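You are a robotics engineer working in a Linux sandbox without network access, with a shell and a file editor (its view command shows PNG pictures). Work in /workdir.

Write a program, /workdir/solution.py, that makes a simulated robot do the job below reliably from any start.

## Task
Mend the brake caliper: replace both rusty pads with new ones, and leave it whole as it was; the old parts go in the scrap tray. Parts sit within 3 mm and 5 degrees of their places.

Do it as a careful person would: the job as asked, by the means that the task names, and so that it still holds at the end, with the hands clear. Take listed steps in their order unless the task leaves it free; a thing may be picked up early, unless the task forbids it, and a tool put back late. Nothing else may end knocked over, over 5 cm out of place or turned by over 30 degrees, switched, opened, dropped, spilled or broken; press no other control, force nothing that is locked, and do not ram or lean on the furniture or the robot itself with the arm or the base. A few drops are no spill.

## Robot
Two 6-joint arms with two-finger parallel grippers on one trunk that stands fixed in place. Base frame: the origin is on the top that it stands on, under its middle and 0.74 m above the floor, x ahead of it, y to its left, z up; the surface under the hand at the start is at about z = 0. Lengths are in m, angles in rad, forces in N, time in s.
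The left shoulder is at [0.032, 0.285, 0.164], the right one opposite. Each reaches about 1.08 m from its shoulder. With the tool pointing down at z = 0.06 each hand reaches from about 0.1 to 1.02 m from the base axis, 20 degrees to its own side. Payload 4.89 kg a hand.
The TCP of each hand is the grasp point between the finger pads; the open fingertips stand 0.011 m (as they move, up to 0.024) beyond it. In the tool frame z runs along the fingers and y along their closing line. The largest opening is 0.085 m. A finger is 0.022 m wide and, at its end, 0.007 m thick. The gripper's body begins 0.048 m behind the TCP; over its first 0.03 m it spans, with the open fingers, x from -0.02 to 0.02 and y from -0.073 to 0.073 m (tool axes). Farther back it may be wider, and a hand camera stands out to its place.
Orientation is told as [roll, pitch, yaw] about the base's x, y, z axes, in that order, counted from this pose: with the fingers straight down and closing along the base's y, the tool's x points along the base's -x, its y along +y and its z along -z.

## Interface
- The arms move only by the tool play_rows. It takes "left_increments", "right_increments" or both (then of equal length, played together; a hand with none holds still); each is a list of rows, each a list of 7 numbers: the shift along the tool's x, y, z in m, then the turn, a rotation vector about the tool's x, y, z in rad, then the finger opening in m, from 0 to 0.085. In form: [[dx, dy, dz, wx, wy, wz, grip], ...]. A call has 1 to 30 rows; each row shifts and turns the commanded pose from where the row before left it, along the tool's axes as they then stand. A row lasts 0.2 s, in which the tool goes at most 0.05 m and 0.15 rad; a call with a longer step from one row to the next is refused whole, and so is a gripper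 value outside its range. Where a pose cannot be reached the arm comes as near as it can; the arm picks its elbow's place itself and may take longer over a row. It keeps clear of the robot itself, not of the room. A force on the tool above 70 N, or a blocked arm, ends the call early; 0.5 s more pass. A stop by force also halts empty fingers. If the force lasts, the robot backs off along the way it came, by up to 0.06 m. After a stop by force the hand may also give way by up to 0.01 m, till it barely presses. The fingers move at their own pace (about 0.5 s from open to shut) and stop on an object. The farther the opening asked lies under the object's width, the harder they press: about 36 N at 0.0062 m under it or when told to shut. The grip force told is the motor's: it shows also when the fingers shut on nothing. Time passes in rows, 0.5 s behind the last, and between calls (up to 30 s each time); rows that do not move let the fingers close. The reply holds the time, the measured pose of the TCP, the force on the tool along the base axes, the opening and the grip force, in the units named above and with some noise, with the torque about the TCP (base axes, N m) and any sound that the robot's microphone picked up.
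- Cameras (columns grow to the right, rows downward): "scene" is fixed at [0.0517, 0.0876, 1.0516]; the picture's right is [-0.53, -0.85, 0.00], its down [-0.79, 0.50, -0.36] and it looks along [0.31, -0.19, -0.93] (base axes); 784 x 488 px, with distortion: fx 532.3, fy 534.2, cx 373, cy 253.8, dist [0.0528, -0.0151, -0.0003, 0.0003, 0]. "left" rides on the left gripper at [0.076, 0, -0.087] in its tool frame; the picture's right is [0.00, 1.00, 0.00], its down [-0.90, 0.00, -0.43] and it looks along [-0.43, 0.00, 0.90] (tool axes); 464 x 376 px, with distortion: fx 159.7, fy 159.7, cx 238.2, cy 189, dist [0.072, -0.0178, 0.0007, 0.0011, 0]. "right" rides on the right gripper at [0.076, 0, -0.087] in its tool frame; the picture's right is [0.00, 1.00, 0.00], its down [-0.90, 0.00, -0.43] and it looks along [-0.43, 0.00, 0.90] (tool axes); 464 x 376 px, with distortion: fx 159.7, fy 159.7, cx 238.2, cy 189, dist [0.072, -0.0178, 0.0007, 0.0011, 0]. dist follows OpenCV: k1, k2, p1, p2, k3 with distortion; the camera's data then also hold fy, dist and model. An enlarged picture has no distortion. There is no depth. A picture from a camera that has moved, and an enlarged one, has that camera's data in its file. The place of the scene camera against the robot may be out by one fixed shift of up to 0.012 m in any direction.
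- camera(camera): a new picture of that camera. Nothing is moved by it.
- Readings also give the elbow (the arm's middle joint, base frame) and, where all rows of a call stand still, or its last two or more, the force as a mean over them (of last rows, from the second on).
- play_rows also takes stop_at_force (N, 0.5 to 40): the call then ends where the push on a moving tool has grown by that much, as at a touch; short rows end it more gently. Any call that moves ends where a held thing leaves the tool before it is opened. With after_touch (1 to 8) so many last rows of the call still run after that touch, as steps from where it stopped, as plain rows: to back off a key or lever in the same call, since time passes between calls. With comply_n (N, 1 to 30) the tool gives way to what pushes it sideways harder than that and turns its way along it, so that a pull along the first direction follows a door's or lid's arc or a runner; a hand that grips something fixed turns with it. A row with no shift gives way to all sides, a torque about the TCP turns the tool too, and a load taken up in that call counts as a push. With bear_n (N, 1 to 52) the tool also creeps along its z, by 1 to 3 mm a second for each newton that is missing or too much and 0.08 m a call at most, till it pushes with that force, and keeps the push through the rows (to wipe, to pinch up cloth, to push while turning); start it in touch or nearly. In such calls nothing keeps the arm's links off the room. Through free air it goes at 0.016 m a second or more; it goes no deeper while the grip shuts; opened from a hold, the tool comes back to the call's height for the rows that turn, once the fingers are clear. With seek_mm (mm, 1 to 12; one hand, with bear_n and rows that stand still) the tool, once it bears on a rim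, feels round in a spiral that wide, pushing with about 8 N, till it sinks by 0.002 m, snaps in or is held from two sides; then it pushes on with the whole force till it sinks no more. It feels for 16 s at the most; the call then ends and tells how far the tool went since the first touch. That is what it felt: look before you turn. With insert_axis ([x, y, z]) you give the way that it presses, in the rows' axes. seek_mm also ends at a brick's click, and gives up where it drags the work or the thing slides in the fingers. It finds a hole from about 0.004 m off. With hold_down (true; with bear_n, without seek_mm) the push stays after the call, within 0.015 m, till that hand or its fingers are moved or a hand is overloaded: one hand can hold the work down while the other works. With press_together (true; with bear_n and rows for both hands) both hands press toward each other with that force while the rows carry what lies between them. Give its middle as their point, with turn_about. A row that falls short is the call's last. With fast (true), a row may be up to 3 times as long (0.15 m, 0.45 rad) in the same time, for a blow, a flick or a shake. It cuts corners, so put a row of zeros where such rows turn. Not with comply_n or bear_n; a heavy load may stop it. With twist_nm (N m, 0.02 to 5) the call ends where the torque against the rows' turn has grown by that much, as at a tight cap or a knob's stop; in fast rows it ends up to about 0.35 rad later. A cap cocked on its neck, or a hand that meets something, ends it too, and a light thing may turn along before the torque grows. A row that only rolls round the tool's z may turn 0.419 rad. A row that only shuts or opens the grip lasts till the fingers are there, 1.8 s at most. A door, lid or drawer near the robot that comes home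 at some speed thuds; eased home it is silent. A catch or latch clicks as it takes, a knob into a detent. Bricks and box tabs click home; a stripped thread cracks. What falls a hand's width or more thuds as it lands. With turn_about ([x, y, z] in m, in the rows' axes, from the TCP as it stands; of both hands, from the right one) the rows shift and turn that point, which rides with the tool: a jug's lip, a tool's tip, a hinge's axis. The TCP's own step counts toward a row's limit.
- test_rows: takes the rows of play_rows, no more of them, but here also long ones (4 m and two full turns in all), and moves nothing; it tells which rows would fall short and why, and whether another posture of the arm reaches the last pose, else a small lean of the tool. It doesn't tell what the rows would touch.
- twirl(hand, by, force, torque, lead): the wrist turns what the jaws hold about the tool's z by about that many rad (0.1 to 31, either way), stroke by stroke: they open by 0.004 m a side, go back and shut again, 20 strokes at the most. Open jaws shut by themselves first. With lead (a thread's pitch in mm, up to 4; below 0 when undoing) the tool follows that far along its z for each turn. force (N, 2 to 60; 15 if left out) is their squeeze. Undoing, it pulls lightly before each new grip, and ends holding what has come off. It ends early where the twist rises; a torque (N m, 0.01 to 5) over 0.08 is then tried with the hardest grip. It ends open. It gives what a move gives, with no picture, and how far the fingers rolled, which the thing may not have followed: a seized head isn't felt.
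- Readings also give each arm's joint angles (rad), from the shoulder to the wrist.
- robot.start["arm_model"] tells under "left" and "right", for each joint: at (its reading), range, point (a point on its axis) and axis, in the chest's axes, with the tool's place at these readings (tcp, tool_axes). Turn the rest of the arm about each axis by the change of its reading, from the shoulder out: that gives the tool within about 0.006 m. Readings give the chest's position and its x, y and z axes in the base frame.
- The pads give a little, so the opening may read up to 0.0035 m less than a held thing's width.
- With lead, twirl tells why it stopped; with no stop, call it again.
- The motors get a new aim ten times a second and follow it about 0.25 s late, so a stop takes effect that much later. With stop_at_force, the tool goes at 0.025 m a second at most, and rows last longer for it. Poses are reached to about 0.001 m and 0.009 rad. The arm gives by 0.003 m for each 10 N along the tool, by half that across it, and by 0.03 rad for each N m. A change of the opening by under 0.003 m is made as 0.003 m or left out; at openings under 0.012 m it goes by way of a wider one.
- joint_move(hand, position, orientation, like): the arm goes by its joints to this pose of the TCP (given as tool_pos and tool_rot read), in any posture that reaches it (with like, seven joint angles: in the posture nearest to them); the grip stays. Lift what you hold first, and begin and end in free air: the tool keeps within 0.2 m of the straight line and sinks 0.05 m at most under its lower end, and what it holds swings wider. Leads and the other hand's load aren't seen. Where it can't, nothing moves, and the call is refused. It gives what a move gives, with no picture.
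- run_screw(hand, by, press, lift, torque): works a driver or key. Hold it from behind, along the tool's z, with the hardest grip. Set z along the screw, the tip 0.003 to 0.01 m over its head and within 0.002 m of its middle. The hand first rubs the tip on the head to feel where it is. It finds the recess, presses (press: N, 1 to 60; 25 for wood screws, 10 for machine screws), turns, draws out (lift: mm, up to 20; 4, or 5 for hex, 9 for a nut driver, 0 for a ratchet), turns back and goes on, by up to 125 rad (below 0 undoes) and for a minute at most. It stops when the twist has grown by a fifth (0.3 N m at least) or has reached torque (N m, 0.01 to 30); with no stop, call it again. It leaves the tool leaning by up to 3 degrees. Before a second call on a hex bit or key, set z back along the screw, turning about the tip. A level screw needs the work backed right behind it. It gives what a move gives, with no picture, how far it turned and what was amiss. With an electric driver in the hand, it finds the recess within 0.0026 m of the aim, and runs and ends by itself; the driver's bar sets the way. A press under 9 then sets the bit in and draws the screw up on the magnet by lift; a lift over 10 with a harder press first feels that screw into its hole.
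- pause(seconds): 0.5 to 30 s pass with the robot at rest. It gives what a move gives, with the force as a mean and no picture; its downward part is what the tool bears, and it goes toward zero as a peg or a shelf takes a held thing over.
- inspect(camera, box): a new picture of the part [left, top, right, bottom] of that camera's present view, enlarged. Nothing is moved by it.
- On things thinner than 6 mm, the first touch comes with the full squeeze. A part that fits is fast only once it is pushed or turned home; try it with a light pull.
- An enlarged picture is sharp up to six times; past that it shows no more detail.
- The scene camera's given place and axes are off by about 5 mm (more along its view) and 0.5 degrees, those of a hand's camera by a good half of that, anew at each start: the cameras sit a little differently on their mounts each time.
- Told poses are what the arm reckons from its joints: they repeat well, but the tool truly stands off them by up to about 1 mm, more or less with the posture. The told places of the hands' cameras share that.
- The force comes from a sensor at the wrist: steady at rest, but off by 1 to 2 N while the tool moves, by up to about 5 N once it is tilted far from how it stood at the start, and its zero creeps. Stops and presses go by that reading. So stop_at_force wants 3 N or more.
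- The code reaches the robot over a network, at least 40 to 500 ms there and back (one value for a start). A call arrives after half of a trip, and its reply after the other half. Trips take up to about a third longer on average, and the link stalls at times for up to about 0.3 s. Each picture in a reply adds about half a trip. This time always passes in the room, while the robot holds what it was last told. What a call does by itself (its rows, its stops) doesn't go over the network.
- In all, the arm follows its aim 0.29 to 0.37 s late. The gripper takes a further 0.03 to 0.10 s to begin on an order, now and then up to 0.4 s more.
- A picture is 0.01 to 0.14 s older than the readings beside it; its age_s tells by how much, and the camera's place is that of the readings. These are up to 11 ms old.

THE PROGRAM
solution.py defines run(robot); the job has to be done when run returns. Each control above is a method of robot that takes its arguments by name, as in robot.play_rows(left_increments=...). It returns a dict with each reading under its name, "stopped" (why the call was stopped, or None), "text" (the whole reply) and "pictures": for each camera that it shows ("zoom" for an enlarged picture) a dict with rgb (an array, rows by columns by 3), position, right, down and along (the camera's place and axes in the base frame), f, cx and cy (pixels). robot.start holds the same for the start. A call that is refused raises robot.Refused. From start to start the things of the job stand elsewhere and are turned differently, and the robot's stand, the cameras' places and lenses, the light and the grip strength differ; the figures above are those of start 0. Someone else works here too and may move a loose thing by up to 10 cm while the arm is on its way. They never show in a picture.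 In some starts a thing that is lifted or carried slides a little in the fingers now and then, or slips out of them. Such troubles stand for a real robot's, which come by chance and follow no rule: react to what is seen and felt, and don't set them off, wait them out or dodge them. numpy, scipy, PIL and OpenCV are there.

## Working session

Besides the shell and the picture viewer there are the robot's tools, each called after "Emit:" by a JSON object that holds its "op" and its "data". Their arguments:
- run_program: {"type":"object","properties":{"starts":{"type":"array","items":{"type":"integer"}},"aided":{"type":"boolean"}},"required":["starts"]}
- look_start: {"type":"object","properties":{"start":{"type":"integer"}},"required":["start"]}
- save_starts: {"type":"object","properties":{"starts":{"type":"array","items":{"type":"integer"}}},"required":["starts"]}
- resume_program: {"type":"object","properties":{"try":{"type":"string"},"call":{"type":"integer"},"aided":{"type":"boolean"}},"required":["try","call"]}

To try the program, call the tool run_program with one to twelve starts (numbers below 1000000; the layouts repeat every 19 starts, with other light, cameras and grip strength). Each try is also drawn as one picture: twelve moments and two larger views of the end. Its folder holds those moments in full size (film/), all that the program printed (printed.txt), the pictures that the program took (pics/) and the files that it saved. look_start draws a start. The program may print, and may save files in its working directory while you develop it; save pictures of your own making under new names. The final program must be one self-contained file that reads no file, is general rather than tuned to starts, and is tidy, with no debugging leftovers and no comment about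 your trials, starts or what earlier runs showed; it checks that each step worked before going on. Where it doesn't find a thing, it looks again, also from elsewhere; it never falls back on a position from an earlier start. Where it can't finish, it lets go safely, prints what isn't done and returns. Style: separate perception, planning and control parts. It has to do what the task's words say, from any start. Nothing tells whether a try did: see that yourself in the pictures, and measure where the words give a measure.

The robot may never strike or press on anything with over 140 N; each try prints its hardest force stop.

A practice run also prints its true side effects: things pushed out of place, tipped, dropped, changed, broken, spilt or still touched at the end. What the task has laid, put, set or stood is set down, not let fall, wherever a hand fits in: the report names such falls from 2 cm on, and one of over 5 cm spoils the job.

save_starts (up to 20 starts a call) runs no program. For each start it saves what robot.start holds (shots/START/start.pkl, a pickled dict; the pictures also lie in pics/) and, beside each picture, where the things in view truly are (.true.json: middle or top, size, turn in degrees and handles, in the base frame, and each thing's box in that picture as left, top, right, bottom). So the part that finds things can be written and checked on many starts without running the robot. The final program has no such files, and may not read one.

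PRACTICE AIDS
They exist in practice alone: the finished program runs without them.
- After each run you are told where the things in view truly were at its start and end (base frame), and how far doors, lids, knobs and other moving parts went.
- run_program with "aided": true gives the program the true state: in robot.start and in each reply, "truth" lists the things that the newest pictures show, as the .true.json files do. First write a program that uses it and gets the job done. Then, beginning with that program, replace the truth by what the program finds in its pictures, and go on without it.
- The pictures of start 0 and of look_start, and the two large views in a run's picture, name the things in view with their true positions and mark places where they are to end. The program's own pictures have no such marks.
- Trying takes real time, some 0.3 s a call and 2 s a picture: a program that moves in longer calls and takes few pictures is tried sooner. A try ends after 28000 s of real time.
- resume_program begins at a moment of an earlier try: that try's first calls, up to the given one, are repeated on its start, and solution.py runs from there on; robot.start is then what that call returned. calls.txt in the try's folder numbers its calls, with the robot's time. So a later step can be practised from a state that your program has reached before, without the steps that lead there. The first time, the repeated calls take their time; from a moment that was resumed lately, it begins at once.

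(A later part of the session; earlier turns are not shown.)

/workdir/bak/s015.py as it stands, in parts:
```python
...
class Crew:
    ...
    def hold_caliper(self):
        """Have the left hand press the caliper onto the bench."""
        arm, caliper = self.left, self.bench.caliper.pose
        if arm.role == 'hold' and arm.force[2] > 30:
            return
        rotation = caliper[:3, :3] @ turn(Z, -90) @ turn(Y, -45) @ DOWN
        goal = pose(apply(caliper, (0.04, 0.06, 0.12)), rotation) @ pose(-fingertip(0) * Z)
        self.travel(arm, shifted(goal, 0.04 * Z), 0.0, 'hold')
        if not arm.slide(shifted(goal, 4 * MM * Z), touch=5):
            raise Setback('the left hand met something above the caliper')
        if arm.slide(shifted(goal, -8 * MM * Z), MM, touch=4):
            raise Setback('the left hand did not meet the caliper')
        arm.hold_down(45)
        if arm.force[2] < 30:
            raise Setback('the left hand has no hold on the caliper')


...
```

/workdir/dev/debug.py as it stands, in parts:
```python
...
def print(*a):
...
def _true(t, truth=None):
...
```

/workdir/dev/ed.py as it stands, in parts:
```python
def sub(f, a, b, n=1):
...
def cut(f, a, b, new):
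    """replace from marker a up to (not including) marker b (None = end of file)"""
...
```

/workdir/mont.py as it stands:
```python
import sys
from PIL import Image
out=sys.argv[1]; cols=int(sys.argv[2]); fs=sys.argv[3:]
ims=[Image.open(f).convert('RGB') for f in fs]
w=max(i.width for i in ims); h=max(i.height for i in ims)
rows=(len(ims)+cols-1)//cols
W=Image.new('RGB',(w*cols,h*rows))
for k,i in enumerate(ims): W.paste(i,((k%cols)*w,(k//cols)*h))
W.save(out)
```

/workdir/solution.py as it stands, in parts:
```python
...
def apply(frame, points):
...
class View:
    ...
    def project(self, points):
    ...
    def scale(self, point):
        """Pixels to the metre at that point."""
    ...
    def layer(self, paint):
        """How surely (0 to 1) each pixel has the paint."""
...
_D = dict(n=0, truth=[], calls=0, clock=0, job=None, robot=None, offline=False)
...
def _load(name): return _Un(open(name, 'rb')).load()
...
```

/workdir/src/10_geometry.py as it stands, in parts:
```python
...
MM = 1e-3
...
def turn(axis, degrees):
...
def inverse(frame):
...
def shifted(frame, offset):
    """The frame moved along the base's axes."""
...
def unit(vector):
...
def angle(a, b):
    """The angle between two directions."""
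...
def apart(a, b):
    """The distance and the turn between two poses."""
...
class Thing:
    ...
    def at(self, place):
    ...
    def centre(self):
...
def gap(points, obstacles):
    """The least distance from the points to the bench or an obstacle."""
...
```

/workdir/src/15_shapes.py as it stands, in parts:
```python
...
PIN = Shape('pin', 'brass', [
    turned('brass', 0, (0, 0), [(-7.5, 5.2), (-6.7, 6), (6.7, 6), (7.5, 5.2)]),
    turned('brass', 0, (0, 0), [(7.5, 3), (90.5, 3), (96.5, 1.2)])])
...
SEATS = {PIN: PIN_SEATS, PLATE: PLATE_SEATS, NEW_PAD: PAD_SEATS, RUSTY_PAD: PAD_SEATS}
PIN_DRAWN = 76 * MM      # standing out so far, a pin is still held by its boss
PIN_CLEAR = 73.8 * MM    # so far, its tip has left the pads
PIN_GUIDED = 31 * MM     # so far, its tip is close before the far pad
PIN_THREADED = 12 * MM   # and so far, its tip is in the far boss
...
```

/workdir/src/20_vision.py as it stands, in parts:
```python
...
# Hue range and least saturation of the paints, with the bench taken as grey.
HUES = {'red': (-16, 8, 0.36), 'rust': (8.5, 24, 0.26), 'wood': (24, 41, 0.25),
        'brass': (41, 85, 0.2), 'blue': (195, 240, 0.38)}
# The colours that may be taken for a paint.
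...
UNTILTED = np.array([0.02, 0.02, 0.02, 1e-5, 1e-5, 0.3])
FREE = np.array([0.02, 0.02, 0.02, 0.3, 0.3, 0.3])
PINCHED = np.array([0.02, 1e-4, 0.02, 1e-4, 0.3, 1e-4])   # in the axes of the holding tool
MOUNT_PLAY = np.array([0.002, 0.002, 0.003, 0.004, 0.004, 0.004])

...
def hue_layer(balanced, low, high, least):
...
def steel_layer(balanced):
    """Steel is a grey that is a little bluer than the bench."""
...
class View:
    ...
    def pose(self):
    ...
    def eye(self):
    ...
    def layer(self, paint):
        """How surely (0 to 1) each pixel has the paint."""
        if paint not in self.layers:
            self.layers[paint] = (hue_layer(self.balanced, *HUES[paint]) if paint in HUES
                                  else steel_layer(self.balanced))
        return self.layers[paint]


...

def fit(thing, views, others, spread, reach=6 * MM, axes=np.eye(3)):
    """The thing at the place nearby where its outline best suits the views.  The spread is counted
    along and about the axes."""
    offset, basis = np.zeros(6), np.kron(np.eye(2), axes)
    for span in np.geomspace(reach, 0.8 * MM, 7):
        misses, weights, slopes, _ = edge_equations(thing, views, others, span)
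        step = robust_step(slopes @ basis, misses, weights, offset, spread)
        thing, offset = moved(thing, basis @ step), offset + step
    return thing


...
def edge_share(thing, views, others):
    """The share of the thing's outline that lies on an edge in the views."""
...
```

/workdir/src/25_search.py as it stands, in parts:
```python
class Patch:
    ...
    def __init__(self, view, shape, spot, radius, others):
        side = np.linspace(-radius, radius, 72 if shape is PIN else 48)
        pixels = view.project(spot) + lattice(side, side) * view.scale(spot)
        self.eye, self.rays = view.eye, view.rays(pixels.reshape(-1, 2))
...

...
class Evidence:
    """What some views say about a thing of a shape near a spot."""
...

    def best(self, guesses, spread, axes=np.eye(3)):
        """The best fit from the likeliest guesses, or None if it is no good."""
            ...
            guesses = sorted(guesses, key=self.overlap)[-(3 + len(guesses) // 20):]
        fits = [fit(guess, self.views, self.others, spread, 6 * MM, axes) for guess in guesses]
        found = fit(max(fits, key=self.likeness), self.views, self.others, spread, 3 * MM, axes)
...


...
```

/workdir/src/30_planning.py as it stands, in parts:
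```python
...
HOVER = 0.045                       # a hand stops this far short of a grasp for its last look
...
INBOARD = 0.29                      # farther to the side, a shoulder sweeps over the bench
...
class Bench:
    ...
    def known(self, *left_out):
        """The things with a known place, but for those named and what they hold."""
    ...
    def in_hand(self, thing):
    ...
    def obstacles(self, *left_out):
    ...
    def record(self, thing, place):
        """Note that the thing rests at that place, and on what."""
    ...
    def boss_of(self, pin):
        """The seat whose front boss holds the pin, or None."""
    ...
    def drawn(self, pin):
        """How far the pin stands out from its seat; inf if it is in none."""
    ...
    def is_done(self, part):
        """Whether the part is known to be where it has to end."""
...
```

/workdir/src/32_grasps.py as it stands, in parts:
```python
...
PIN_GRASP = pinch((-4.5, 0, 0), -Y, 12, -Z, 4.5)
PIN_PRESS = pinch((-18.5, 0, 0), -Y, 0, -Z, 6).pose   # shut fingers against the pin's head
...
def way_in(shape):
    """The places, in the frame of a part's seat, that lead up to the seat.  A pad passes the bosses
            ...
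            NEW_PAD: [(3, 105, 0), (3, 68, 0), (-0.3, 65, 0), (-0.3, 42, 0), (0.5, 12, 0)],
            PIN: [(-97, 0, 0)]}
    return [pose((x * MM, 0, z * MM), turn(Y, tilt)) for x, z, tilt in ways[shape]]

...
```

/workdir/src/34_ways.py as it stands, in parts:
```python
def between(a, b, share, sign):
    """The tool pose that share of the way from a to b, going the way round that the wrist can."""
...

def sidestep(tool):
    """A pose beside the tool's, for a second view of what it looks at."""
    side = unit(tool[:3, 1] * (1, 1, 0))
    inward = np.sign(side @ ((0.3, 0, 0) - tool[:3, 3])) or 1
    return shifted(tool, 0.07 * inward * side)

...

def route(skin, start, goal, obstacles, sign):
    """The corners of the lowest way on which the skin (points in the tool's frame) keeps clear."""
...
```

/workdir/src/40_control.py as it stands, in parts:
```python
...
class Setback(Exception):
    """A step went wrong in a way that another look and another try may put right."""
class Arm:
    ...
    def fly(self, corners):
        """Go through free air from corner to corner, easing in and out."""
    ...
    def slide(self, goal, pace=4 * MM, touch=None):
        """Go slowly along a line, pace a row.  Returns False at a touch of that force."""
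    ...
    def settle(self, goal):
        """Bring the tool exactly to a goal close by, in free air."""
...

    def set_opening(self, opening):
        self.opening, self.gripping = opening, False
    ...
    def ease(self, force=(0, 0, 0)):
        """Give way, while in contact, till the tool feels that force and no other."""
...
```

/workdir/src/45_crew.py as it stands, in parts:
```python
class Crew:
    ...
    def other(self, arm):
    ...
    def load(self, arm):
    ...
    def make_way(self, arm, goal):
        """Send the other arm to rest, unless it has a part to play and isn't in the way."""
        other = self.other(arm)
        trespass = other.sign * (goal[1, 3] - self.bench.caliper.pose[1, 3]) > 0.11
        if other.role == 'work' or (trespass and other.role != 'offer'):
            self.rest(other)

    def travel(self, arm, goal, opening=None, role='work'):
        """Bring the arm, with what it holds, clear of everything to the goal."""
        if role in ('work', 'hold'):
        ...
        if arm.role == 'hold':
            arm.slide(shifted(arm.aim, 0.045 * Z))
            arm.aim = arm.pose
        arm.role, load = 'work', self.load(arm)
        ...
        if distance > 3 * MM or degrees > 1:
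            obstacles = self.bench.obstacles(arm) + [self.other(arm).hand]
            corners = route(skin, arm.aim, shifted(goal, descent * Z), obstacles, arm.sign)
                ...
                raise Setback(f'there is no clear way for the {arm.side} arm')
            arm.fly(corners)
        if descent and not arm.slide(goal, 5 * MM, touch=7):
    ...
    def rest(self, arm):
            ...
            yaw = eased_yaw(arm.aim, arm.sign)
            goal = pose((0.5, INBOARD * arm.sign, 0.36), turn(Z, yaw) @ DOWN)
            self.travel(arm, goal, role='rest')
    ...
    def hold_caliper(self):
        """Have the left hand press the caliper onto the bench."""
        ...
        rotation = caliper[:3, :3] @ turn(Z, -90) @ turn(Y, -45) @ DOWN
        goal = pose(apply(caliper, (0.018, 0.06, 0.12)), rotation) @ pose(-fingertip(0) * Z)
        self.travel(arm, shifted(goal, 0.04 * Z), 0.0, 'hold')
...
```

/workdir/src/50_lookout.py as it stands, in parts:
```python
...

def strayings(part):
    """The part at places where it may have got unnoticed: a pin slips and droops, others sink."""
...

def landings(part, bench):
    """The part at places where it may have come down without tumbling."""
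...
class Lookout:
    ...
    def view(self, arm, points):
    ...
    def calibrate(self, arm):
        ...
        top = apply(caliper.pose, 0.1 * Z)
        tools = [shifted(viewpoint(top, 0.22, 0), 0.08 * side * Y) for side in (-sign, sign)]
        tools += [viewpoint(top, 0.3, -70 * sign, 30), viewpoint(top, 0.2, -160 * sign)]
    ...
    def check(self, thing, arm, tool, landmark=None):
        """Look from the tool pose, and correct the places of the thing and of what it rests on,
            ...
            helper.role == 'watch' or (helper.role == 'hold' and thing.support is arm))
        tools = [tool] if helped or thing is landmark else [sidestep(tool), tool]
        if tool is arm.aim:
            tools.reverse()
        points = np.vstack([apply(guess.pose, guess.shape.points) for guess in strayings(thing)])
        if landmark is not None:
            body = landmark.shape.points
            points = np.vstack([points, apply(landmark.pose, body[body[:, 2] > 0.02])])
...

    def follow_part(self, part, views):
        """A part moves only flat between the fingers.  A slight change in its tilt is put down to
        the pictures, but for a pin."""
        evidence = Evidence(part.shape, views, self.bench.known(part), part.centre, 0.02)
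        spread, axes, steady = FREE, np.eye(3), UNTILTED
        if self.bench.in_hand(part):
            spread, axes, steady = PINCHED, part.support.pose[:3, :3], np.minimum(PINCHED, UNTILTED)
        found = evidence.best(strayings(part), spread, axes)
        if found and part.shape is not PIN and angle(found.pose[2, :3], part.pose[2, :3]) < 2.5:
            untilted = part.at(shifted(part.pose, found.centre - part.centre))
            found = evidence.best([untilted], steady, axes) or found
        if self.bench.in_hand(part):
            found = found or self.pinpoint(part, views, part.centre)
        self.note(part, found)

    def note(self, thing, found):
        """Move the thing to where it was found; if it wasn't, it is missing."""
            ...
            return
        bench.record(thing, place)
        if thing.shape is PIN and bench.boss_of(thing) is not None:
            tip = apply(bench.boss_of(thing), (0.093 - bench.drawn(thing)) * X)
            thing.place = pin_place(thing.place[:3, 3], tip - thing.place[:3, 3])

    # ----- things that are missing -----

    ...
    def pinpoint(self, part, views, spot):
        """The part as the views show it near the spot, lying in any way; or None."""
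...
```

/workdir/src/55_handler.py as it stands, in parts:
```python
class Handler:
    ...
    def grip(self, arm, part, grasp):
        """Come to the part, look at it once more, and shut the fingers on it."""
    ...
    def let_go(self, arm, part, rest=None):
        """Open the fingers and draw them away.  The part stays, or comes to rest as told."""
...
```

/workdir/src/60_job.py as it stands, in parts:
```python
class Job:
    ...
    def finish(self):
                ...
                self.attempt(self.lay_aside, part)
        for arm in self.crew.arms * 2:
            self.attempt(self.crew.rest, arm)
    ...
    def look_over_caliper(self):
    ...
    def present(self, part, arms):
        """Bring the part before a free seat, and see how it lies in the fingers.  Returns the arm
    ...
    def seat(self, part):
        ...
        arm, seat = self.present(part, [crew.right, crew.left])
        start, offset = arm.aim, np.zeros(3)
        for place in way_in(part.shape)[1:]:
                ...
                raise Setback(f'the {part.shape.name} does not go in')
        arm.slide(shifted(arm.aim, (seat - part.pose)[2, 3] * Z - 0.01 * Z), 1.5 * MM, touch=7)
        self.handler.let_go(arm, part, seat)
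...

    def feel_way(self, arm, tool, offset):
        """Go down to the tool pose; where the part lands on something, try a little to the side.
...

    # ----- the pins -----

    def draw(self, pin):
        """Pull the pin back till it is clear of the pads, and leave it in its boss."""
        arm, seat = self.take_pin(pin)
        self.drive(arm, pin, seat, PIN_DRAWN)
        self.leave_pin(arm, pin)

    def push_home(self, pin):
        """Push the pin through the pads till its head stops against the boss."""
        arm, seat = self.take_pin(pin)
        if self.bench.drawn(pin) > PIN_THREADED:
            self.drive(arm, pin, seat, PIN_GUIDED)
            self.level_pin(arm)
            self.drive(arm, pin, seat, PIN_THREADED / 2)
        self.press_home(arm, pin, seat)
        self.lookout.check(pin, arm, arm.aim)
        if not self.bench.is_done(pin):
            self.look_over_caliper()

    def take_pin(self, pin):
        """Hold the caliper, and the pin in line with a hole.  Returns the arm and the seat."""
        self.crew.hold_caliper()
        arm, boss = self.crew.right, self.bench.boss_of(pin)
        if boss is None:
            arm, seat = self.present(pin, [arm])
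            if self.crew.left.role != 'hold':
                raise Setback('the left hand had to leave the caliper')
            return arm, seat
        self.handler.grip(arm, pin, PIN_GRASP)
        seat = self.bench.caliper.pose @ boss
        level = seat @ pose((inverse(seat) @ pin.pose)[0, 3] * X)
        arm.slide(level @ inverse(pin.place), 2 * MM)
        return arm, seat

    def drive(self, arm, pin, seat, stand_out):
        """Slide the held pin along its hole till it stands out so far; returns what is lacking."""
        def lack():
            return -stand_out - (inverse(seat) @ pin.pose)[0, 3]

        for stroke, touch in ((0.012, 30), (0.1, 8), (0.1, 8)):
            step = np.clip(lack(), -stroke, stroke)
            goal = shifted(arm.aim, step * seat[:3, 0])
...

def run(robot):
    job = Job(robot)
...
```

```bash
cd /workdir && ls runs/016_start103/film; grep -E "drive|touch right" runs/016_start101/log.txt | head -5;  grep -E "drive|touch right" runs/016_start7/log.txt | head -5; head -8 runs/016_start104/log.txt | cut -c1-100; python mont.py /tmp/a.png 2 runs/016_start107/fit_135_*.jpg runs/016_start107/fit_139_*.jpg runs/016_start107/fit_158_*.jpg
```

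```text
00_0s.png
01_25s.png
02_41s.png
03_67s.png
04_86s.png
05_113s.png
06_134s.png
07_169s.png
08_199s.png
09_247s.png
10_292s.png
11_353s.png
  62/124s drive 76 lack 0.3 [-132.1 -25.8 139.3] [0.2 -0.9 179.8] F [13.2 1.1 0.3]
  84/157s drive 31 lack -0.9 [-85.3 -26 136.5] [-0.2 0.9 179.9] F [-11.7 -0.1 -0.8]
  90/169s touch right [195.2 -35.7 133.4] F [1.4 0.5 0.6]
  93/174s drive 6 lack -0.1 [-61.2 -25.7 136.7] [-0.2 0.6 179.8] F [-12.7 -1.2 -0.5]
  100/185s touch right [180.6 -35.6 136.7] F [1.3 1.1 0.3]
  64/136s drive 76 lack 1.5 [-133.3 -26.3 138.9] [0 -0.6 180.5] F [6.8 0.6 0.4]
  86/175s drive 31 lack -0.8 [-85.5 -26.3 137.3] [-0.3 0.6 180] F [-10.2 -1.2 -0.7]
  91/183s touch right [245.5 13.5 140] F [0.4 -0.5 -0.8]
  92/186s touch right [245.4 13.2 136.1] F [1.1 -0.1 -0.5]
  95/192s drive 6 lack -0.3 [-60.8 -26.1 137.6] [0 1.2 180.4] F [-14 -0.1 -0.5]
  4/8s fit caliper v1 0.87/0.90 [385.5 -108.5 0] [0 0 0.1] err [5.5 1.5 -0.5] y-90 t0
  7/12s fit pad v1 0.77/0.81 [-28.5 -199.9 0] [0 0 12.2] err [6.1 1.5 0] y-78 t0
  10/17s fit scrap v1 0.97/0.97 [-19.6 255.3 0] [0 0 -0.1] err [0.6 1.8 0] y-90 t0
  12/22s fit caliper v1 0.92/0.91 [380.9 -109.4 0] [0 0 0.1] err [0.9 0.6 -0.5] y-90 t0
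  there is no clear way for the left arm
  15/33s touch left [398.9 -33.2 136.9] F [0.7 1.1 0.8]
  25/52s fit caliper v2 0.91/0.95 [376 -111.9 0] [0 0 0.2] err [-4 -1.9 -0.5] y-90 t0
  25/52s fit pin v2 0.73/0.65 [-51 -25.8 120.7] [0.1 -0.6 0.6] err [-4.4 -1.3 2.2] y-90 t90
```

View /workdir/runs/016_start103/film.png

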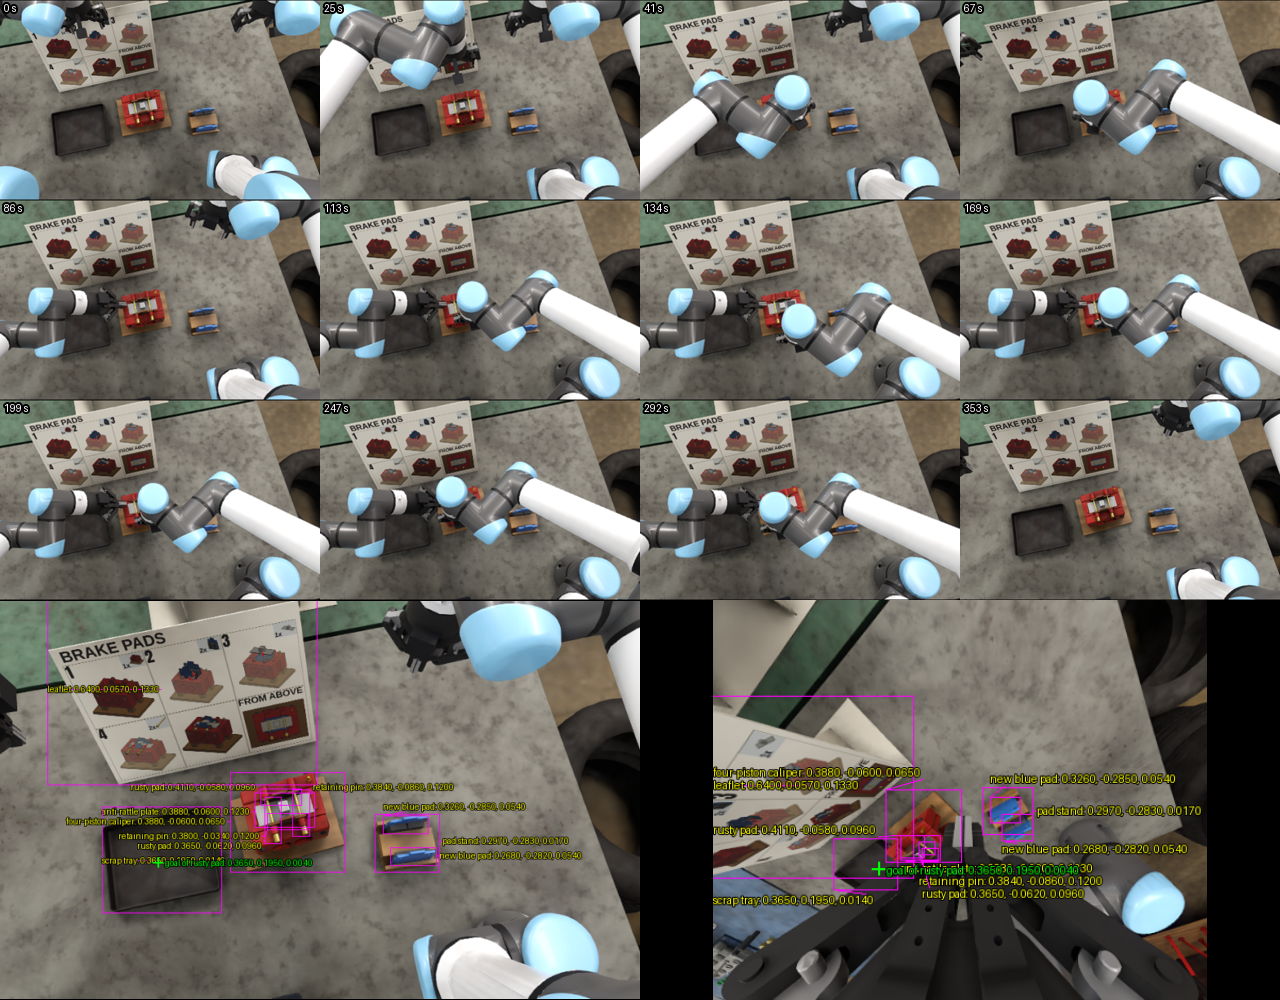

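View /tmp/a.png

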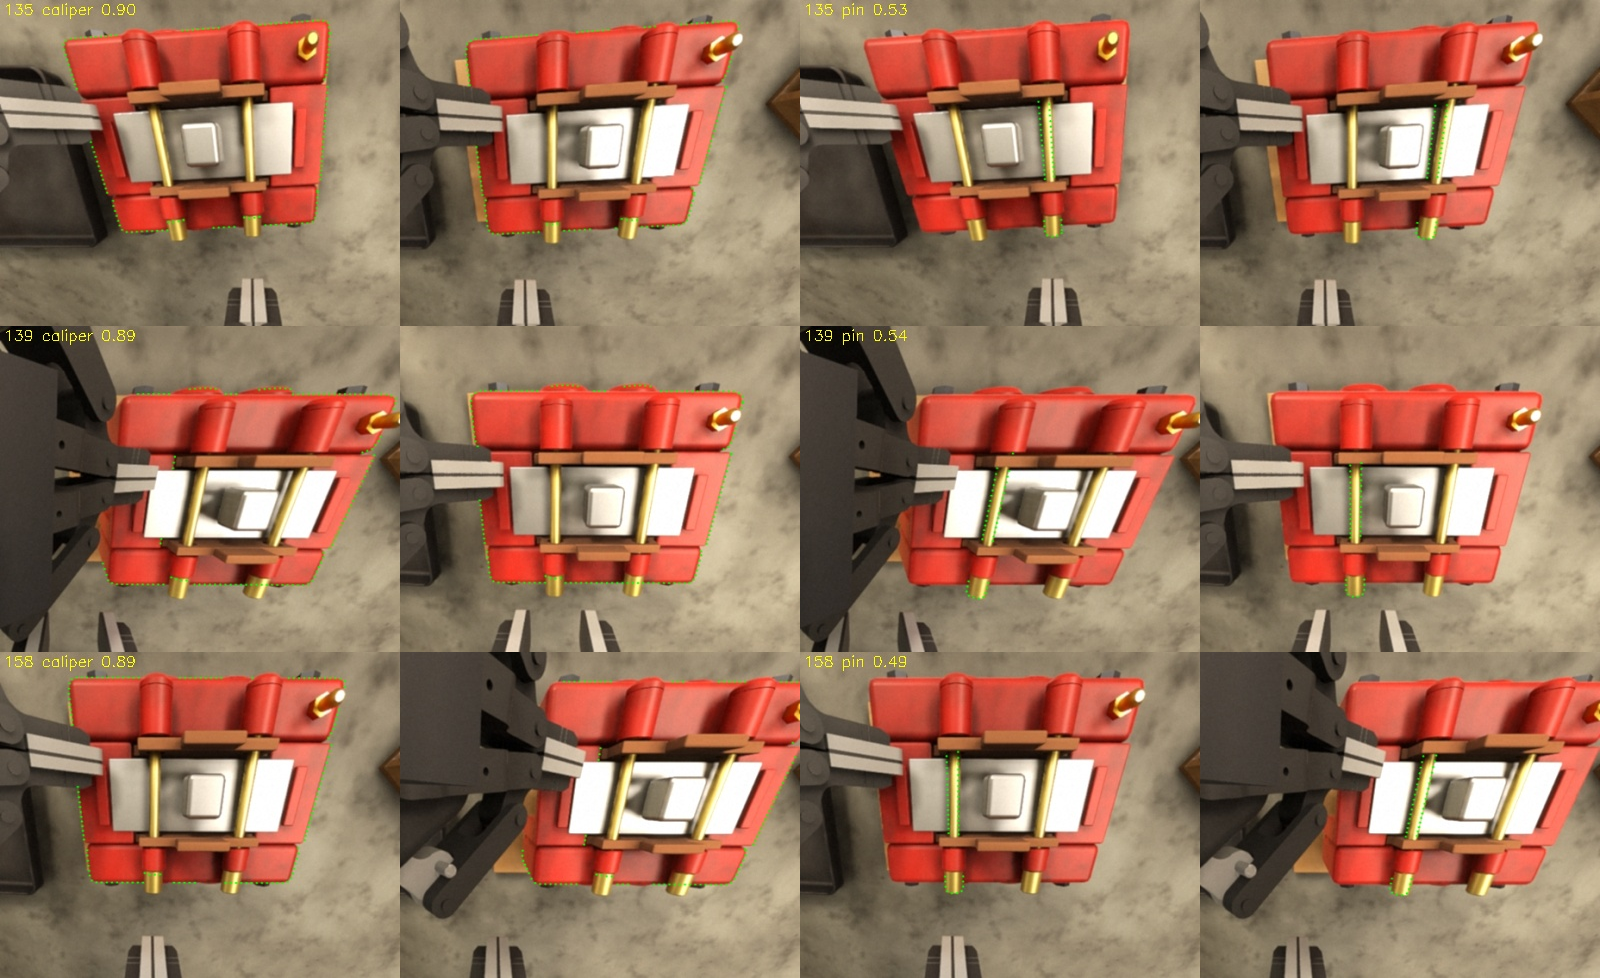

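```bash
cd /workdir && python - <<'E'
import cv2,numpy as np,pickle
a=[cv2.imread(f'runs/016_start103/film/{n}.png') for n in ('04_86s','09_247s','02_41s')]
print(a[0].shape); h,w=a[0].shape[:2]
cv2.imwrite('/tmp/a.png',np.hstack([cv2.resize(i[int(.25*h):int(.9*h),int(.15*w):int(.7*w)],(620,460),interpolation=cv2.INTER_CUBIC) for i in a]))
s=pickle.load(open('shots/0/start.pkl','rb')); print(s['arm_model']['right'])
E
grep -n "" runs/016_start103/calls.txt | sed -n '180,184p' | cut -c1-300
```

```text
(400, 640, 3)
{'at': [-0.02321, 0.09931, 0.0, 1.58074, 1.67988, 1.57115, -0.02269], 'range': [[-2.96706, 2.96706], [-1.65806, 1.95477], [0.0, 0.0], [0.03491, 2.86234], [-1.15192, 4.76475], [-2.96706, 2.96706], [-3.05433, 3.05433]], 'point': [[0.06, -0.42, 0.0], [0.0632, -0.282, 0.0], [0.0632, -0.282, 0.0], [0.1023, -0.414, 0.4229], [0.4919, -0.423, 0.3801], [0.4948, -0.2961, 0.3801], [0.5948, -0.2984, 0.2801]], 'axis': [[0.0, 0.0, 1.0], [0.0233, 0.9997, 0.0], [0.0, 0.0, 0.0], [0.0233, 0.9997, 0.0], [-0.0233, -0.9997, 0.0], [-0.9997, 0.0233, 0.0002], [-0.0003, -0.0003, -1.0]], 'slides': [False, False, False, False, False, False, False], 'tcp': [0.5947, -0.2985, 0.1381], 'tool_axes': [[-1.0, 0.0007, 0.0003], [0.0007, 1.0, -0.0003], [-0.0003, -0.0003, -1.0]]}
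180:180 337.3 s play_rows
181:181 340.1 s play_rows
182:182 347.1 s play_rows
183:183 351.1 s play_rows
184:184 352.8 s play_rows
```

View /tmp/a.png

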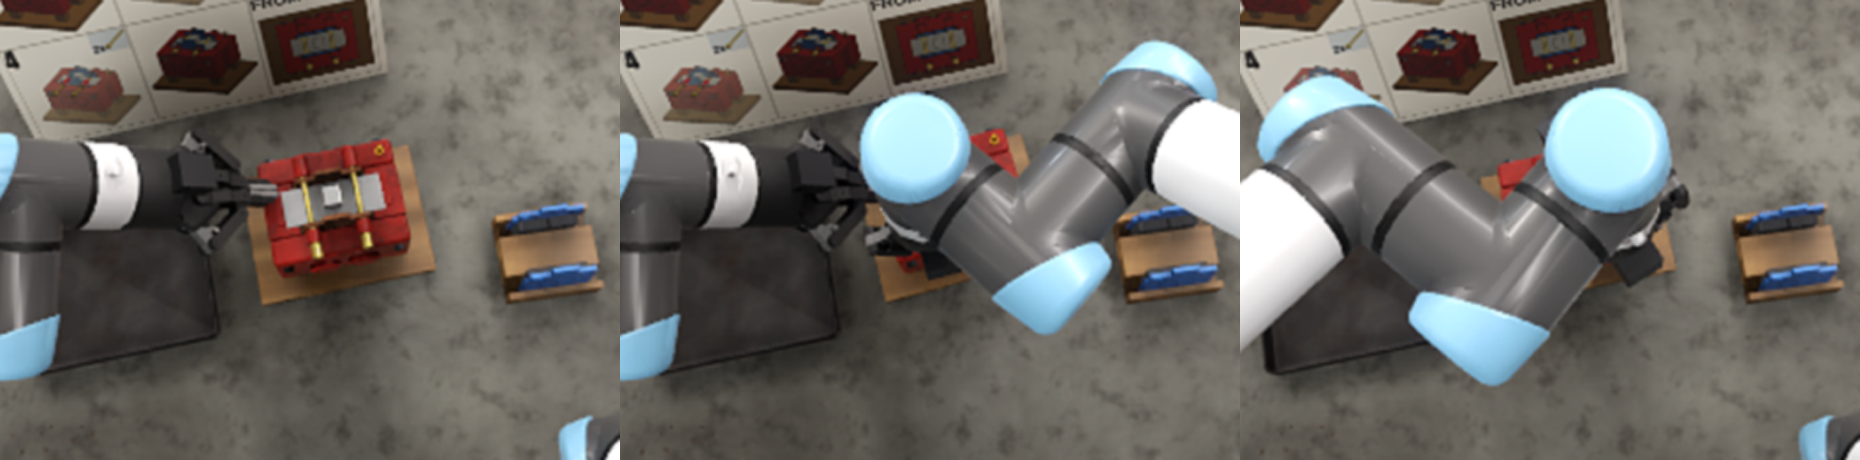

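```bash
cd /workdir && cat > /tmp/p1.py <<'E'
import sys,glob; sys.path.insert(0,'/workdir')
import solution as S, numpy as np, cv2
from solution import *
S._D['offline']=True
ims=[]
for f in ['016_start107/case_158','016_start103/case_044','016_start104/case_152','016_start7/case_162','016_start101/case_044']:
    lk,t,views,a,truth=S._load(f'runs/{f}_follow_part.pkl')
    v=views[-1]; u=v.project(apply(t.pose,t.shape.points)); c=((u.min(0)+u.max(0))/2).astype(int)
    cr=lambda im: cv2.resize(cv2.getRectSubPix(im,(60,190),tuple(map(float,c))),None,fx=3,fy=3,interpolation=cv2.INTER_NEAREST)
    ims+= [cr(np.uint8(np.clip(v.balanced*255,0,255))), cr(np.uint8(np.dstack([v.layer('brass')]*3)*255))]
    print(v.lens.tint, v.scale(t.centre)/1e3)
    p=v.project(apply(t.pose,[0.045,0,0])).astype(int); hsv=cv2.cvtColor(v.balanced,cv2.COLOR_RGB2HSV)[p[1],p[0]-8:p[0]+9]
    print(hsv[:,0].round(),(hsv[:,1]*100).round(),(hsv[:,2]*100).round())
cv2.imwrite('/tmp/a.png',np.hstack(ims)[:,:,::-1])
E
python /tmp/p1.py
```

```text
[1.1 1 0.8] 1.9499221678325955
[40 42 44 46 46 48 50 51 55 62 83 161 197 180 89 62 66] [29 38 43 49 55 55 52 49 42 31 17 9 12 8 7 9 1] [22 25 33 42 50 60 70 79 85 90 97 99 103 96 85 74 71]
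[1 1 0.9] 1.9480564488413874
[310 39 44 45 46 47 48 49 51 54 55 53 49 47 45 43 232] [2 12 34 48 50 51 54 54 47 37 32 37 47 45 27 8 4] [24 22 23 31 44 52 54 58 66 81 90 79 60 49 45 42 43]
[1.1 1 0.8] 1.8647596942252542
[35 47 53 46 42 42 43 45 47 49 51 55 62 64 53 48 50] [14 17 31 43 49 60 61 57 58 55 47 31 17 14 21 31 20] [13 12 12 17 26 31 37 44 48 53 60 72 84 85 72 54 47]
[1.1 1 0.9] 1.9893632099675007
[9 16 26 35 42 49 58 68 65 63 63 57 51 46 40 30 19] [90 91 78 62 48 33 22 19 21 23 23 27 37 48 58 73 92] [22 24 31 42 57 74 88 96 96 95 94 86 70 52 38 27 20]
[1.1 1 0.9] 2.0687495666019493
[284 26 39 43 45 46 47 48 49 51 52 52 50 47 44 39 21] [2 8 24 41 49 51 53 53 50 43 38 37 40 45 42 23 5] [31 30 31 36 45 53 59 63 71 82 91 90 78 60 47 42 43]
```

View /tmp/a.png

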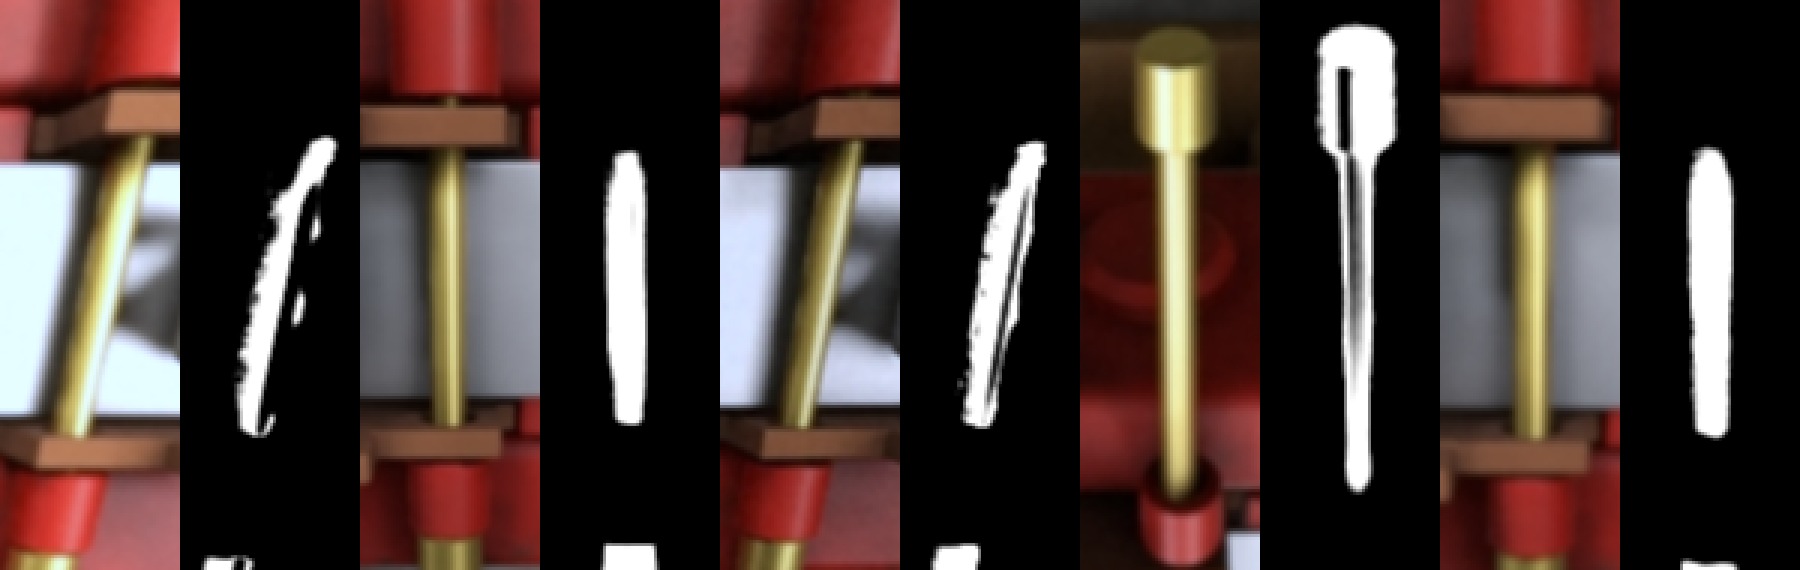

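```bash
cd /workdir && cat > /tmp/e.py <<'E'
from ed import *
f='src/20_vision.py'
sub(f,"'wood': (24, 41, 0.25),\n        'brass': (41, 85, 0.2)","'wood': (24, 41, 0.25),\n        'brass': (38, 85, 0.2)")
sub(f,"PINCHED = np.array([0.02, 1e-4, 0.02, 1e-4, 0.3, 1e-4])   # in the axes of the holding tool\n",
"""PINCHED = np.array([0.02, 1e-4, 0.02, 1e-4, 0.3, 1e-4])   # in the frame of the holding tool
HINGED = np.array([0.02, 2e-4, 2e-4, 1e-5, 0.1, 0.02])    # in the frame of a pin's boss
""")
sub(f,"""            self.layers[paint] = (hue_layer(self.balanced, *HUES[paint]) if paint in HUES
                                  else steel_layer(self.balanced))
""","""            layer = (hue_layer(self.balanced, *HUES[paint]) if paint in HUES
                     else steel_layer(self.balanced))
            glint = np.ones((5, 5) if paint == 'brass' else (1, 1))
            self.layers[paint] = cv2.morphologyEx(layer, cv2.MORPH_CLOSE, glint)
""")
cut(f,"def fit(thing","    for span in np.geomspace(reach",'''def fit(thing, views, others, spread, reach=6 * MM, hinge=None):
    """The thing at the place nearby where its outline best suits the views.  The spread is counted
    in the frame of the hinge, or else from the thing's centre."""
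    hinge = pose(thing.centre) if hinge is None else hinge
    offset, basis = np.zeros(6), np.kron(np.eye(2), hinge[:3, :3])
    basis[:3, 3:] = np.cross(hinge[:3, :3].T, thing.centre - hinge[:3, 3]).T
''')
f='src/25_search.py'
sub(f,"def best(self, guesses, spread, axes=np.eye(3)):","def best(self, guesses, spread, hinge=None):")
sub(f,"MM, axes)","MM, hinge)",2)
sub(f,"72 if shape is PIN else 48","96 if shape is PIN else 48")
f='src/50_lookout.py'
cut(f,"def strayings","def landings",'''def strayings(part, bench):
    """Where the part may have got unnoticed: the part at some such places, how far it may be from
    them, and the frame in which that is counted."""
    if part.shape is not PIN:
        places = [shifted(part.pose, slip * MM * Z) for slip in range(-24, 25, 3)]
    else:
        places = [part.pose @ pose(slip * MM * X, turn(Y, droop))
                  for slip in range(-20, 21, 4) for droop in range(-6, 13, 3)]
    spread, hinge = FREE, None
    if bench.in_hand(part):
        spread, hinge = PINCHED, part.support.pose
    elif part.shape is PIN and bench.boss_of(part) is not None:
        spread, hinge = HINGED, bench.caliper.pose @ bench.boss_of(part) @ BOSS
        places = [hinge @ pose(rotation=turn(Y, -droop)) @ pose(-out * MM * X) @ inverse(BOSS)
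                  for out in range(0, 85, 4) for droop in range(0, 1 + out // 5, 3)]
    return [part.at(place) for place in places], spread, hinge


''')
sub(f,"""        points = np.vstack([apply(guess.pose, guess.shape.points) for guess in strayings(thing)])
""","""        points = np.vstack([apply(guess.pose, guess.shape.points)
                            for guess in strayings(thing, bench)[0]])
""")
sub(f,"[sidestep(tool), tool]","[sidestep(tool, arm.sign), tool]")
sub(f,"0.08 * side * Y) for side in (-sign, sign)]","aside * sign * Y) for aside in (-0.04, 0.11)]")
cut(f,"    def follow_part","    def note",'''    def follow_part(self, part, views):
        """Find the part near its place.  A slight change in its tilt is put down to the pictures."""
        bench = self.bench
        guesses, spread, hinge = strayings(part, bench)
        centres = np.array([guess.centre for guess in guesses])
        evidence = Evidence(part.shape, views, bench.known(part), centres.mean(0),
                            np.ptp(centres, axis=0).max() / 2)
        found = evidence.best(guesses, spread, hinge)
        if found and part.shape is not PIN and angle(found.pose[2, :3], part.pose[2, :3]) < 2.5:
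            untilted = part.at(shifted(part.pose, found.centre - part.centre))
            found = evidence.best([untilted], np.minimum(spread, UNTILTED), hinge) or found
        if bench.in_hand(part):
            found = found or self.pinpoint(part, views, part.centre)
        self.note(part, found)

''')
cut(f,"""        if thing.shape is PIN and bench.boss_of(thing) is not None:
            tip""","    # ----- things that are missing","\n")
sub(f,"""            return
        bench.record(thing, place)
""","""        else:
            bench.record(thing, place)
""")
sub('src/15_shapes.py',"PIN_DRAWN = ","BOSS = pose(12 * MM * X)   # from a pin's seat to where it tips in its front boss\nPIN_DRAWN = ")
f='src/34_ways.py'
sub(f,"def sidestep(tool):","def sidestep(tool, sign):")
sub(f,"for a second view of what it looks at.","toward the arm's own side, for a second view.")
sub(f,"""    inward = np.sign(side @ ((0.3, 0, 0) - tool[:3, 3])) or 1
    return shifted(tool, 0.07 * inward * side)""","""    way = np.sign(side @ ((0.3, 0.25 * sign, 0) - tool[:3, 3])) or 1
    return shifted(tool, 0.07 * way * side)""")
cut(f,"def route",None,'''def route(skin, start, goal, obstacles, other_hand, sign):
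    """The corners of the lowest way on which the skin (points in the tool's frame) keeps clear."""
    def sweep(a, b):
        distance, degrees = apart(a, b)
        return (apply(between(a, b, share, sign), skin)
                for share in np.linspace(0, 1, int(distance / 0.02 + degrees / 12) + 2))

    for height in np.arange(min(start[2, 3], goal[2, 3]), 0.6, 0.02):
        rise, fall = (shifted(end, max(height - end[2, 3], 0) * Z) for end in (start, goal))
        if all(gap(points, [*obstacles, other_hand]) > 0.015 for points in sweep(rise, fall)):
            ends = np.vstack([*sweep(start, rise), *sweep(fall, goal)])
            return [rise, fall, goal] if other_hand.distance(ends).min() > 0.005 else None
    return None


''')
f='src/45_crew.py'
sub(f,"(0.018, 0.06, 0.12)","(0.04, 0.06, 0.12)")
sub(f,"arm.slide(shifted(arm.aim, 0.045 * Z))\n","arm.slide(shifted(arm.aim, 0.03 * Z))\n            arm.slide(arm.aim @ pose(-0.07 * Z), 0.01)\n")
sub(f,"(0.5, INBOARD * arm.sign, 0.36)","(0.6, INBOARD * arm.sign, 0.38)")
cut(f,"            obstacles = self.bench.obstacles(arm) +","            arm.fly(corners)","""            other = self.other(arm)
            corners = route(skin, arm.aim, shifted(goal, descent * Z), self.bench.obstacles(arm),
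                            other.hand, arm.sign)
            if corners is None:
                other.role = 'work' if other.role == 'watch' else other.role
                raise Setback(f'there is no clear way for the {arm.side} arm')
""")
sub(f,"""                other.role = 'work' if other.role == 'watch' else other.role
""","")
sub(f,"""            other = self.other(arm)
            corners""","            corners")
sub(f,"                            other.hand, arm.sign)","                            self.other(arm).hand, arm.sign)")
f='src/40_control.py'
sub(f,"    def set_opening(",'''    def haul(self, goal):
        """Bring the tool to the goal against a steady drag, under which the arm gives.  It stops
        where the drag grows."""
        for stroke, touch in ((0.012, 28), (0.1, 8), (0.1, 8), (0.1, 8)):
            lack = (goal - self.pose)[:3, 3]
            step = unit(lack) * min(np.linalg.norm(lack), stroke)
            if np.linalg.norm(lack) < 0.9 * MM or not self.slide(shifted(self.aim, step), touch=touch):
                return

    def set_opening(''')
f='src/60_job.py'
cut(f,"    def draw(self","def run(robot)",'''    def draw(self, pin):
        """Pull the pin back till it is clear of the pads, and leave it in its boss."""
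        arm, seat = self.take_pin(pin)
        arm.haul(seat @ pose(-PIN_DRAWN * X) @ inverse(pin.place))
        self.leave_pin(arm, pin)

    def push_home(self, pin):
        """Thread the pin through the pads, and press its head against the boss."""
        if self.bench.drawn(pin) > PIN_THREADED:
            arm, seat = self.take_pin(pin)
            arm.haul(seat @ pose(-PIN_GUIDED * X) @ inverse(pin.place))
            self.level_pin(arm)
            arm.haul(shifted(arm.pose, (self.bench.drawn(pin) - PIN_THREADED / 2) * seat[:3, 0]))
            self.leave_pin(arm, pin)
        self.press_pin(pin)
        if not self.bench.is_done(pin):
            self.look_over_caliper()
            raise Setback('the pin has not gone home')

    def take_pin(self, pin):
        """Hold the caliper, and the pin level in a boss.  Returns the arm and the seat's pose."""
        self.crew.hold_caliper()
        arm, boss = self.crew.right, self.bench.boss_of(pin)
        if boss is None:
            return self.start_pin(pin)
        self.handler.grip(arm, pin, PIN_GRASP)
        seat = self.bench.caliper.pose @ boss
        arm.slide(seat @ pose(-self.bench.drawn(pin) * X) @ inverse(pin.place), 2 * MM)
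        return arm, seat

    def start_pin(self, pin):
        """Put the tip of a loose pin into a boss.  Returns the arm and the seat's pose."""
        arm, seat = self.present(pin, [self.crew.right])
        if self.crew.left.role != 'hold':
            raise Setback('the left hand had to leave the caliper')
        self.feed(arm, pin, seat)
        return arm, seat

    def level_pin(self, arm):
        """Feel how far the boss lets the held pin's head rise and sink, and keep it halfway."""
        arm.ease()
        start, rises = arm.aim, []
        for way in (Z, -Z):
            arm.slide(shifted(start, 7 * MM * way), MM, touch=6)
            rises.append((arm.pose - start)[2, 3])
        arm.slide(shifted(start, np.mean(rises) * Z), MM)

    def leave_pin(self, arm, pin):
        self.handler.let_go(arm, pin)
        self.lookout.check(pin, arm, arm.aim)

    def press_pin(self, pin):
        """Push the pin's head in with the side of the shut fingers."""
        self.crew.hold_caliper()
        arm, boss = self.crew.right, self.bench.boss_of(pin)
        if boss is None:
            raise Setback('the pin is not in its boss')
        seat = self.bench.caliper.pose @ boss
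        head = pose(pin.pose[:3, 3], seat[:3, :3])
        behind = head @ pose(-8 * MM * X) @ PIN_PRESS
        self.crew.travel(arm, behind @ pose(-HOVER * Z), 0.0)
        if arm.slide(behind, touch=5):
            arm.slide(head @ pose(3 * MM * X) @ PIN_PRESS, 2 * MM)
            arm.haul(seat @ pose(1.2 * MM * X) @ PIN_PRESS)
            arm.slide(shifted(arm.pose, -6 * MM * seat[:3, 0]))
        arm.slide(arm.aim @ pose(-HOVER * Z), 6 * MM)
        self.lookout.check(pin, arm, arm.aim)


''')
cut(f,"        start, offset = arm.aim, np.zeros(3)","        arm.slide(shifted(arm.aim, (seat - part.pose)","        self.feed(arm, part, seat)\n")
cut(f,"    def feel_way","    # ----- the pins",'''    def feed(self, arm, part, seat):
        """Lead the part along its way in.  Where it runs against something, try a little to the
        side; if that is no use, take it out again."""
        tools = [seat @ place @ inverse(part.place) for place in way_in(part.shape)]
        axes = seat[:3, :3] @ turn(Y, -90 * (part.shape is PIN))
        for index, tool in enumerate(tools[1:]):
            if not arm.feel_way(tool, axes):
                for passed in tools[index::-1]:
                    arm.slide(passed, touch=15)
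                raise Setback(f'the {part.shape.name} does not go in')

''')
sub('src/40_control.py',"    def haul(",'''    def feel_way(self, goal, axes):
        """Go to the goal against the last of the axes; after a touch, try again a little aside
        along the other two.  Returns whether the tool got there."""
        out = axes[:, 2]
        for aside in [(0, 0), (1, 0), (-1, 0), (0, 1.6), (0, -1.6), (2, 0), (-2, 0), (0, 3), (0, -3)]:
            trial = shifted(goal, axes[:, :2] @ aside * MM)
            if any(aside):
                short = (self.pose - goal)[:3, 3] @ out
                self.slide(shifted(self.aim, 3 * MM * out))
                self.settle(shifted(trial, (short + 3 * MM) * out))
            if self.slide(trial, 1.5 * MM, touch=5):
                return True
        return False

    def haul(''')
sub('src/32_grasps.py',"PIN: [(-97, 0, 0)]}","PIN: [(-97, 0, 0), (-84, 0, 0)]}")
sub(f,"for arm in self.crew.arms * 2:","for arm in self.crew.arms[::-1] * 2:")
E
PYTHONPATH=dev python /tmp/e.py && ./build.sh dev && cat > dev/cases.py <<'E'
"""usage: cases.py RUNGLOB shape-prefix [-v]  : re-run pickled follow_* cases offline"""
import sys,glob,time; sys.path.insert(0,'/workdir')
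import numpy as np, solution as S
from multiprocessing import Pool
S._D['offline']=True
def one(f):
    lk,t,views,a,truth=S._load(f)
    if not t.shape.name.startswith(sys.argv[2]) or not lk.crew.right.lens.mount.any(): return
    kind=f.split('case_')[1].split('_',1)[1][:-4]; t0=time.process_time(); ok=True; hand=lk.bench.in_hand(t)
    try: r=getattr(lk,kind)(t,views,*a); ok=kind!='pinpoint' or r is not None
    except S.Setback: ok=False
    ev,g,l=S._D['fit']; m,x=S._true(g,truth)
    if x is None: return
    tag='hand' if hand else ('in' if lk.bench.drawn(g)<.015 else 'out') if t.shape is S.PIN else (t.support.shape.name if t.support else 'bench')
    return f,tag,ok,l,S.edge_share(g,ev.views,ev.others),(m-x['centre'])*1e3,time.process_time()-t0
if __name__=='__main__':
    fs=sorted(f for f in glob.glob(f'/workdir/runs/{sys.argv[1]}/case_*.pkl') if 'mount' not in f)
    R=[r for r in Pool().map(one,fs,4) if r]
    for tag in sorted({r[1] for r in R}):
        Q=[r for r in R if r[1]==tag]; L=np.array([r[3] for r in Q]); E=np.array([r[5] for r in Q])
        print(f'{sys.argv[2]} {tag}: n={len(Q)} rej={sum(not r[2] for r in Q)} like',np.percentile(L,[0,10,50]).round(2),'err med',np.median(E,0).round(1),'sd',E.std(0).round(1),'max',np.abs(E).max(0).round(1),f'{max(r[6] for r in Q):.1f}s')
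        if '-v' in sys.argv:
            for r in sorted(Q,key=lambda r:r[3])[:3]+sorted(Q,key=lambda r:-np.abs(r[5]).max())[:2]: print('   ',r[0][14:-4],round(r[3],2),round(r[4],2),r[5].round(1))
E
export OMP_NUM_THREADS=1 OPENBLAS_NUM_THREADS=1; nproc; for k in pin scrap; do python dev/cases.py '01[56]*' $k -v; done
```

```text
1
pin in: n=66 rej=0 like [0.62 0.67 0.74] err med [-0.1  0.3 -0.8] sd [0.6 0.5 1.1] max [1.7 1.5 2.9] 0.8s
    016_start107/case_135_follow_part 0.62 0.51 [-0.1  0.4  0.5]
    015_start7/case_744_follow_part 0.64 0.54 [ 1.2  0.5 -1.5]
    015_start8/case_044_follow_part 0.65 0.55 [-0.2  0.5  0.9]
    016_start101/case_187_follow_part 0.68 0.6 [ 0.8  0.5 -2.9]
    016_start106/case_204_follow_part 0.74 0.69 [ 1.2  0.3 -2.5]
pin out: n=40 rej=0 like [0.7  0.71 0.77] err med [0.7 0.2 0.3] sd [0.6 0.5 0.6] max [2.2 1.3 2. ] 0.8s
    015_start7/case_587_follow_part 0.7 0.67 [ 0.7 -0.4  1. ]
    016_start7/case_075_follow_part 0.7 0.6 [-0.  -0.3  0.5]
    016_start102/case_155_follow_part 0.7 0.58 [ 0.8  0.5 -0. ]
    016_start101/case_158_follow_part 0.79 0.76 [ 2.2 -0.2  0.8]
    016_start7/case_162_follow_part 0.71 0.56 [-0.1  0.8  2. ]
scrap bench: n=28 rej=0 like [0.83 0.95 0.96] err med [ 0.7  0.1 -0. ] sd [0.2 0.3 0. ] max [1.  0.6 0. ] 0.4s
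    015_start7/case_216_follow_support 0.83 0.83 [ 0.7  0.5 -0. ]
    015_start7/case_175_follow_support 0.94 0.94 [0.4 0.3 0. ]
    015_start0/case_191_follow_support 0.95 0.95 [ 0.5  0.1 -0. ]
    015_start8/case_143_follow_support 0.96 0.96 [ 1.  -0.3 -0. ]
    015_start8/case_117_follow_support 0.95 0.95 [ 1.  -0.2 -0. ]
```

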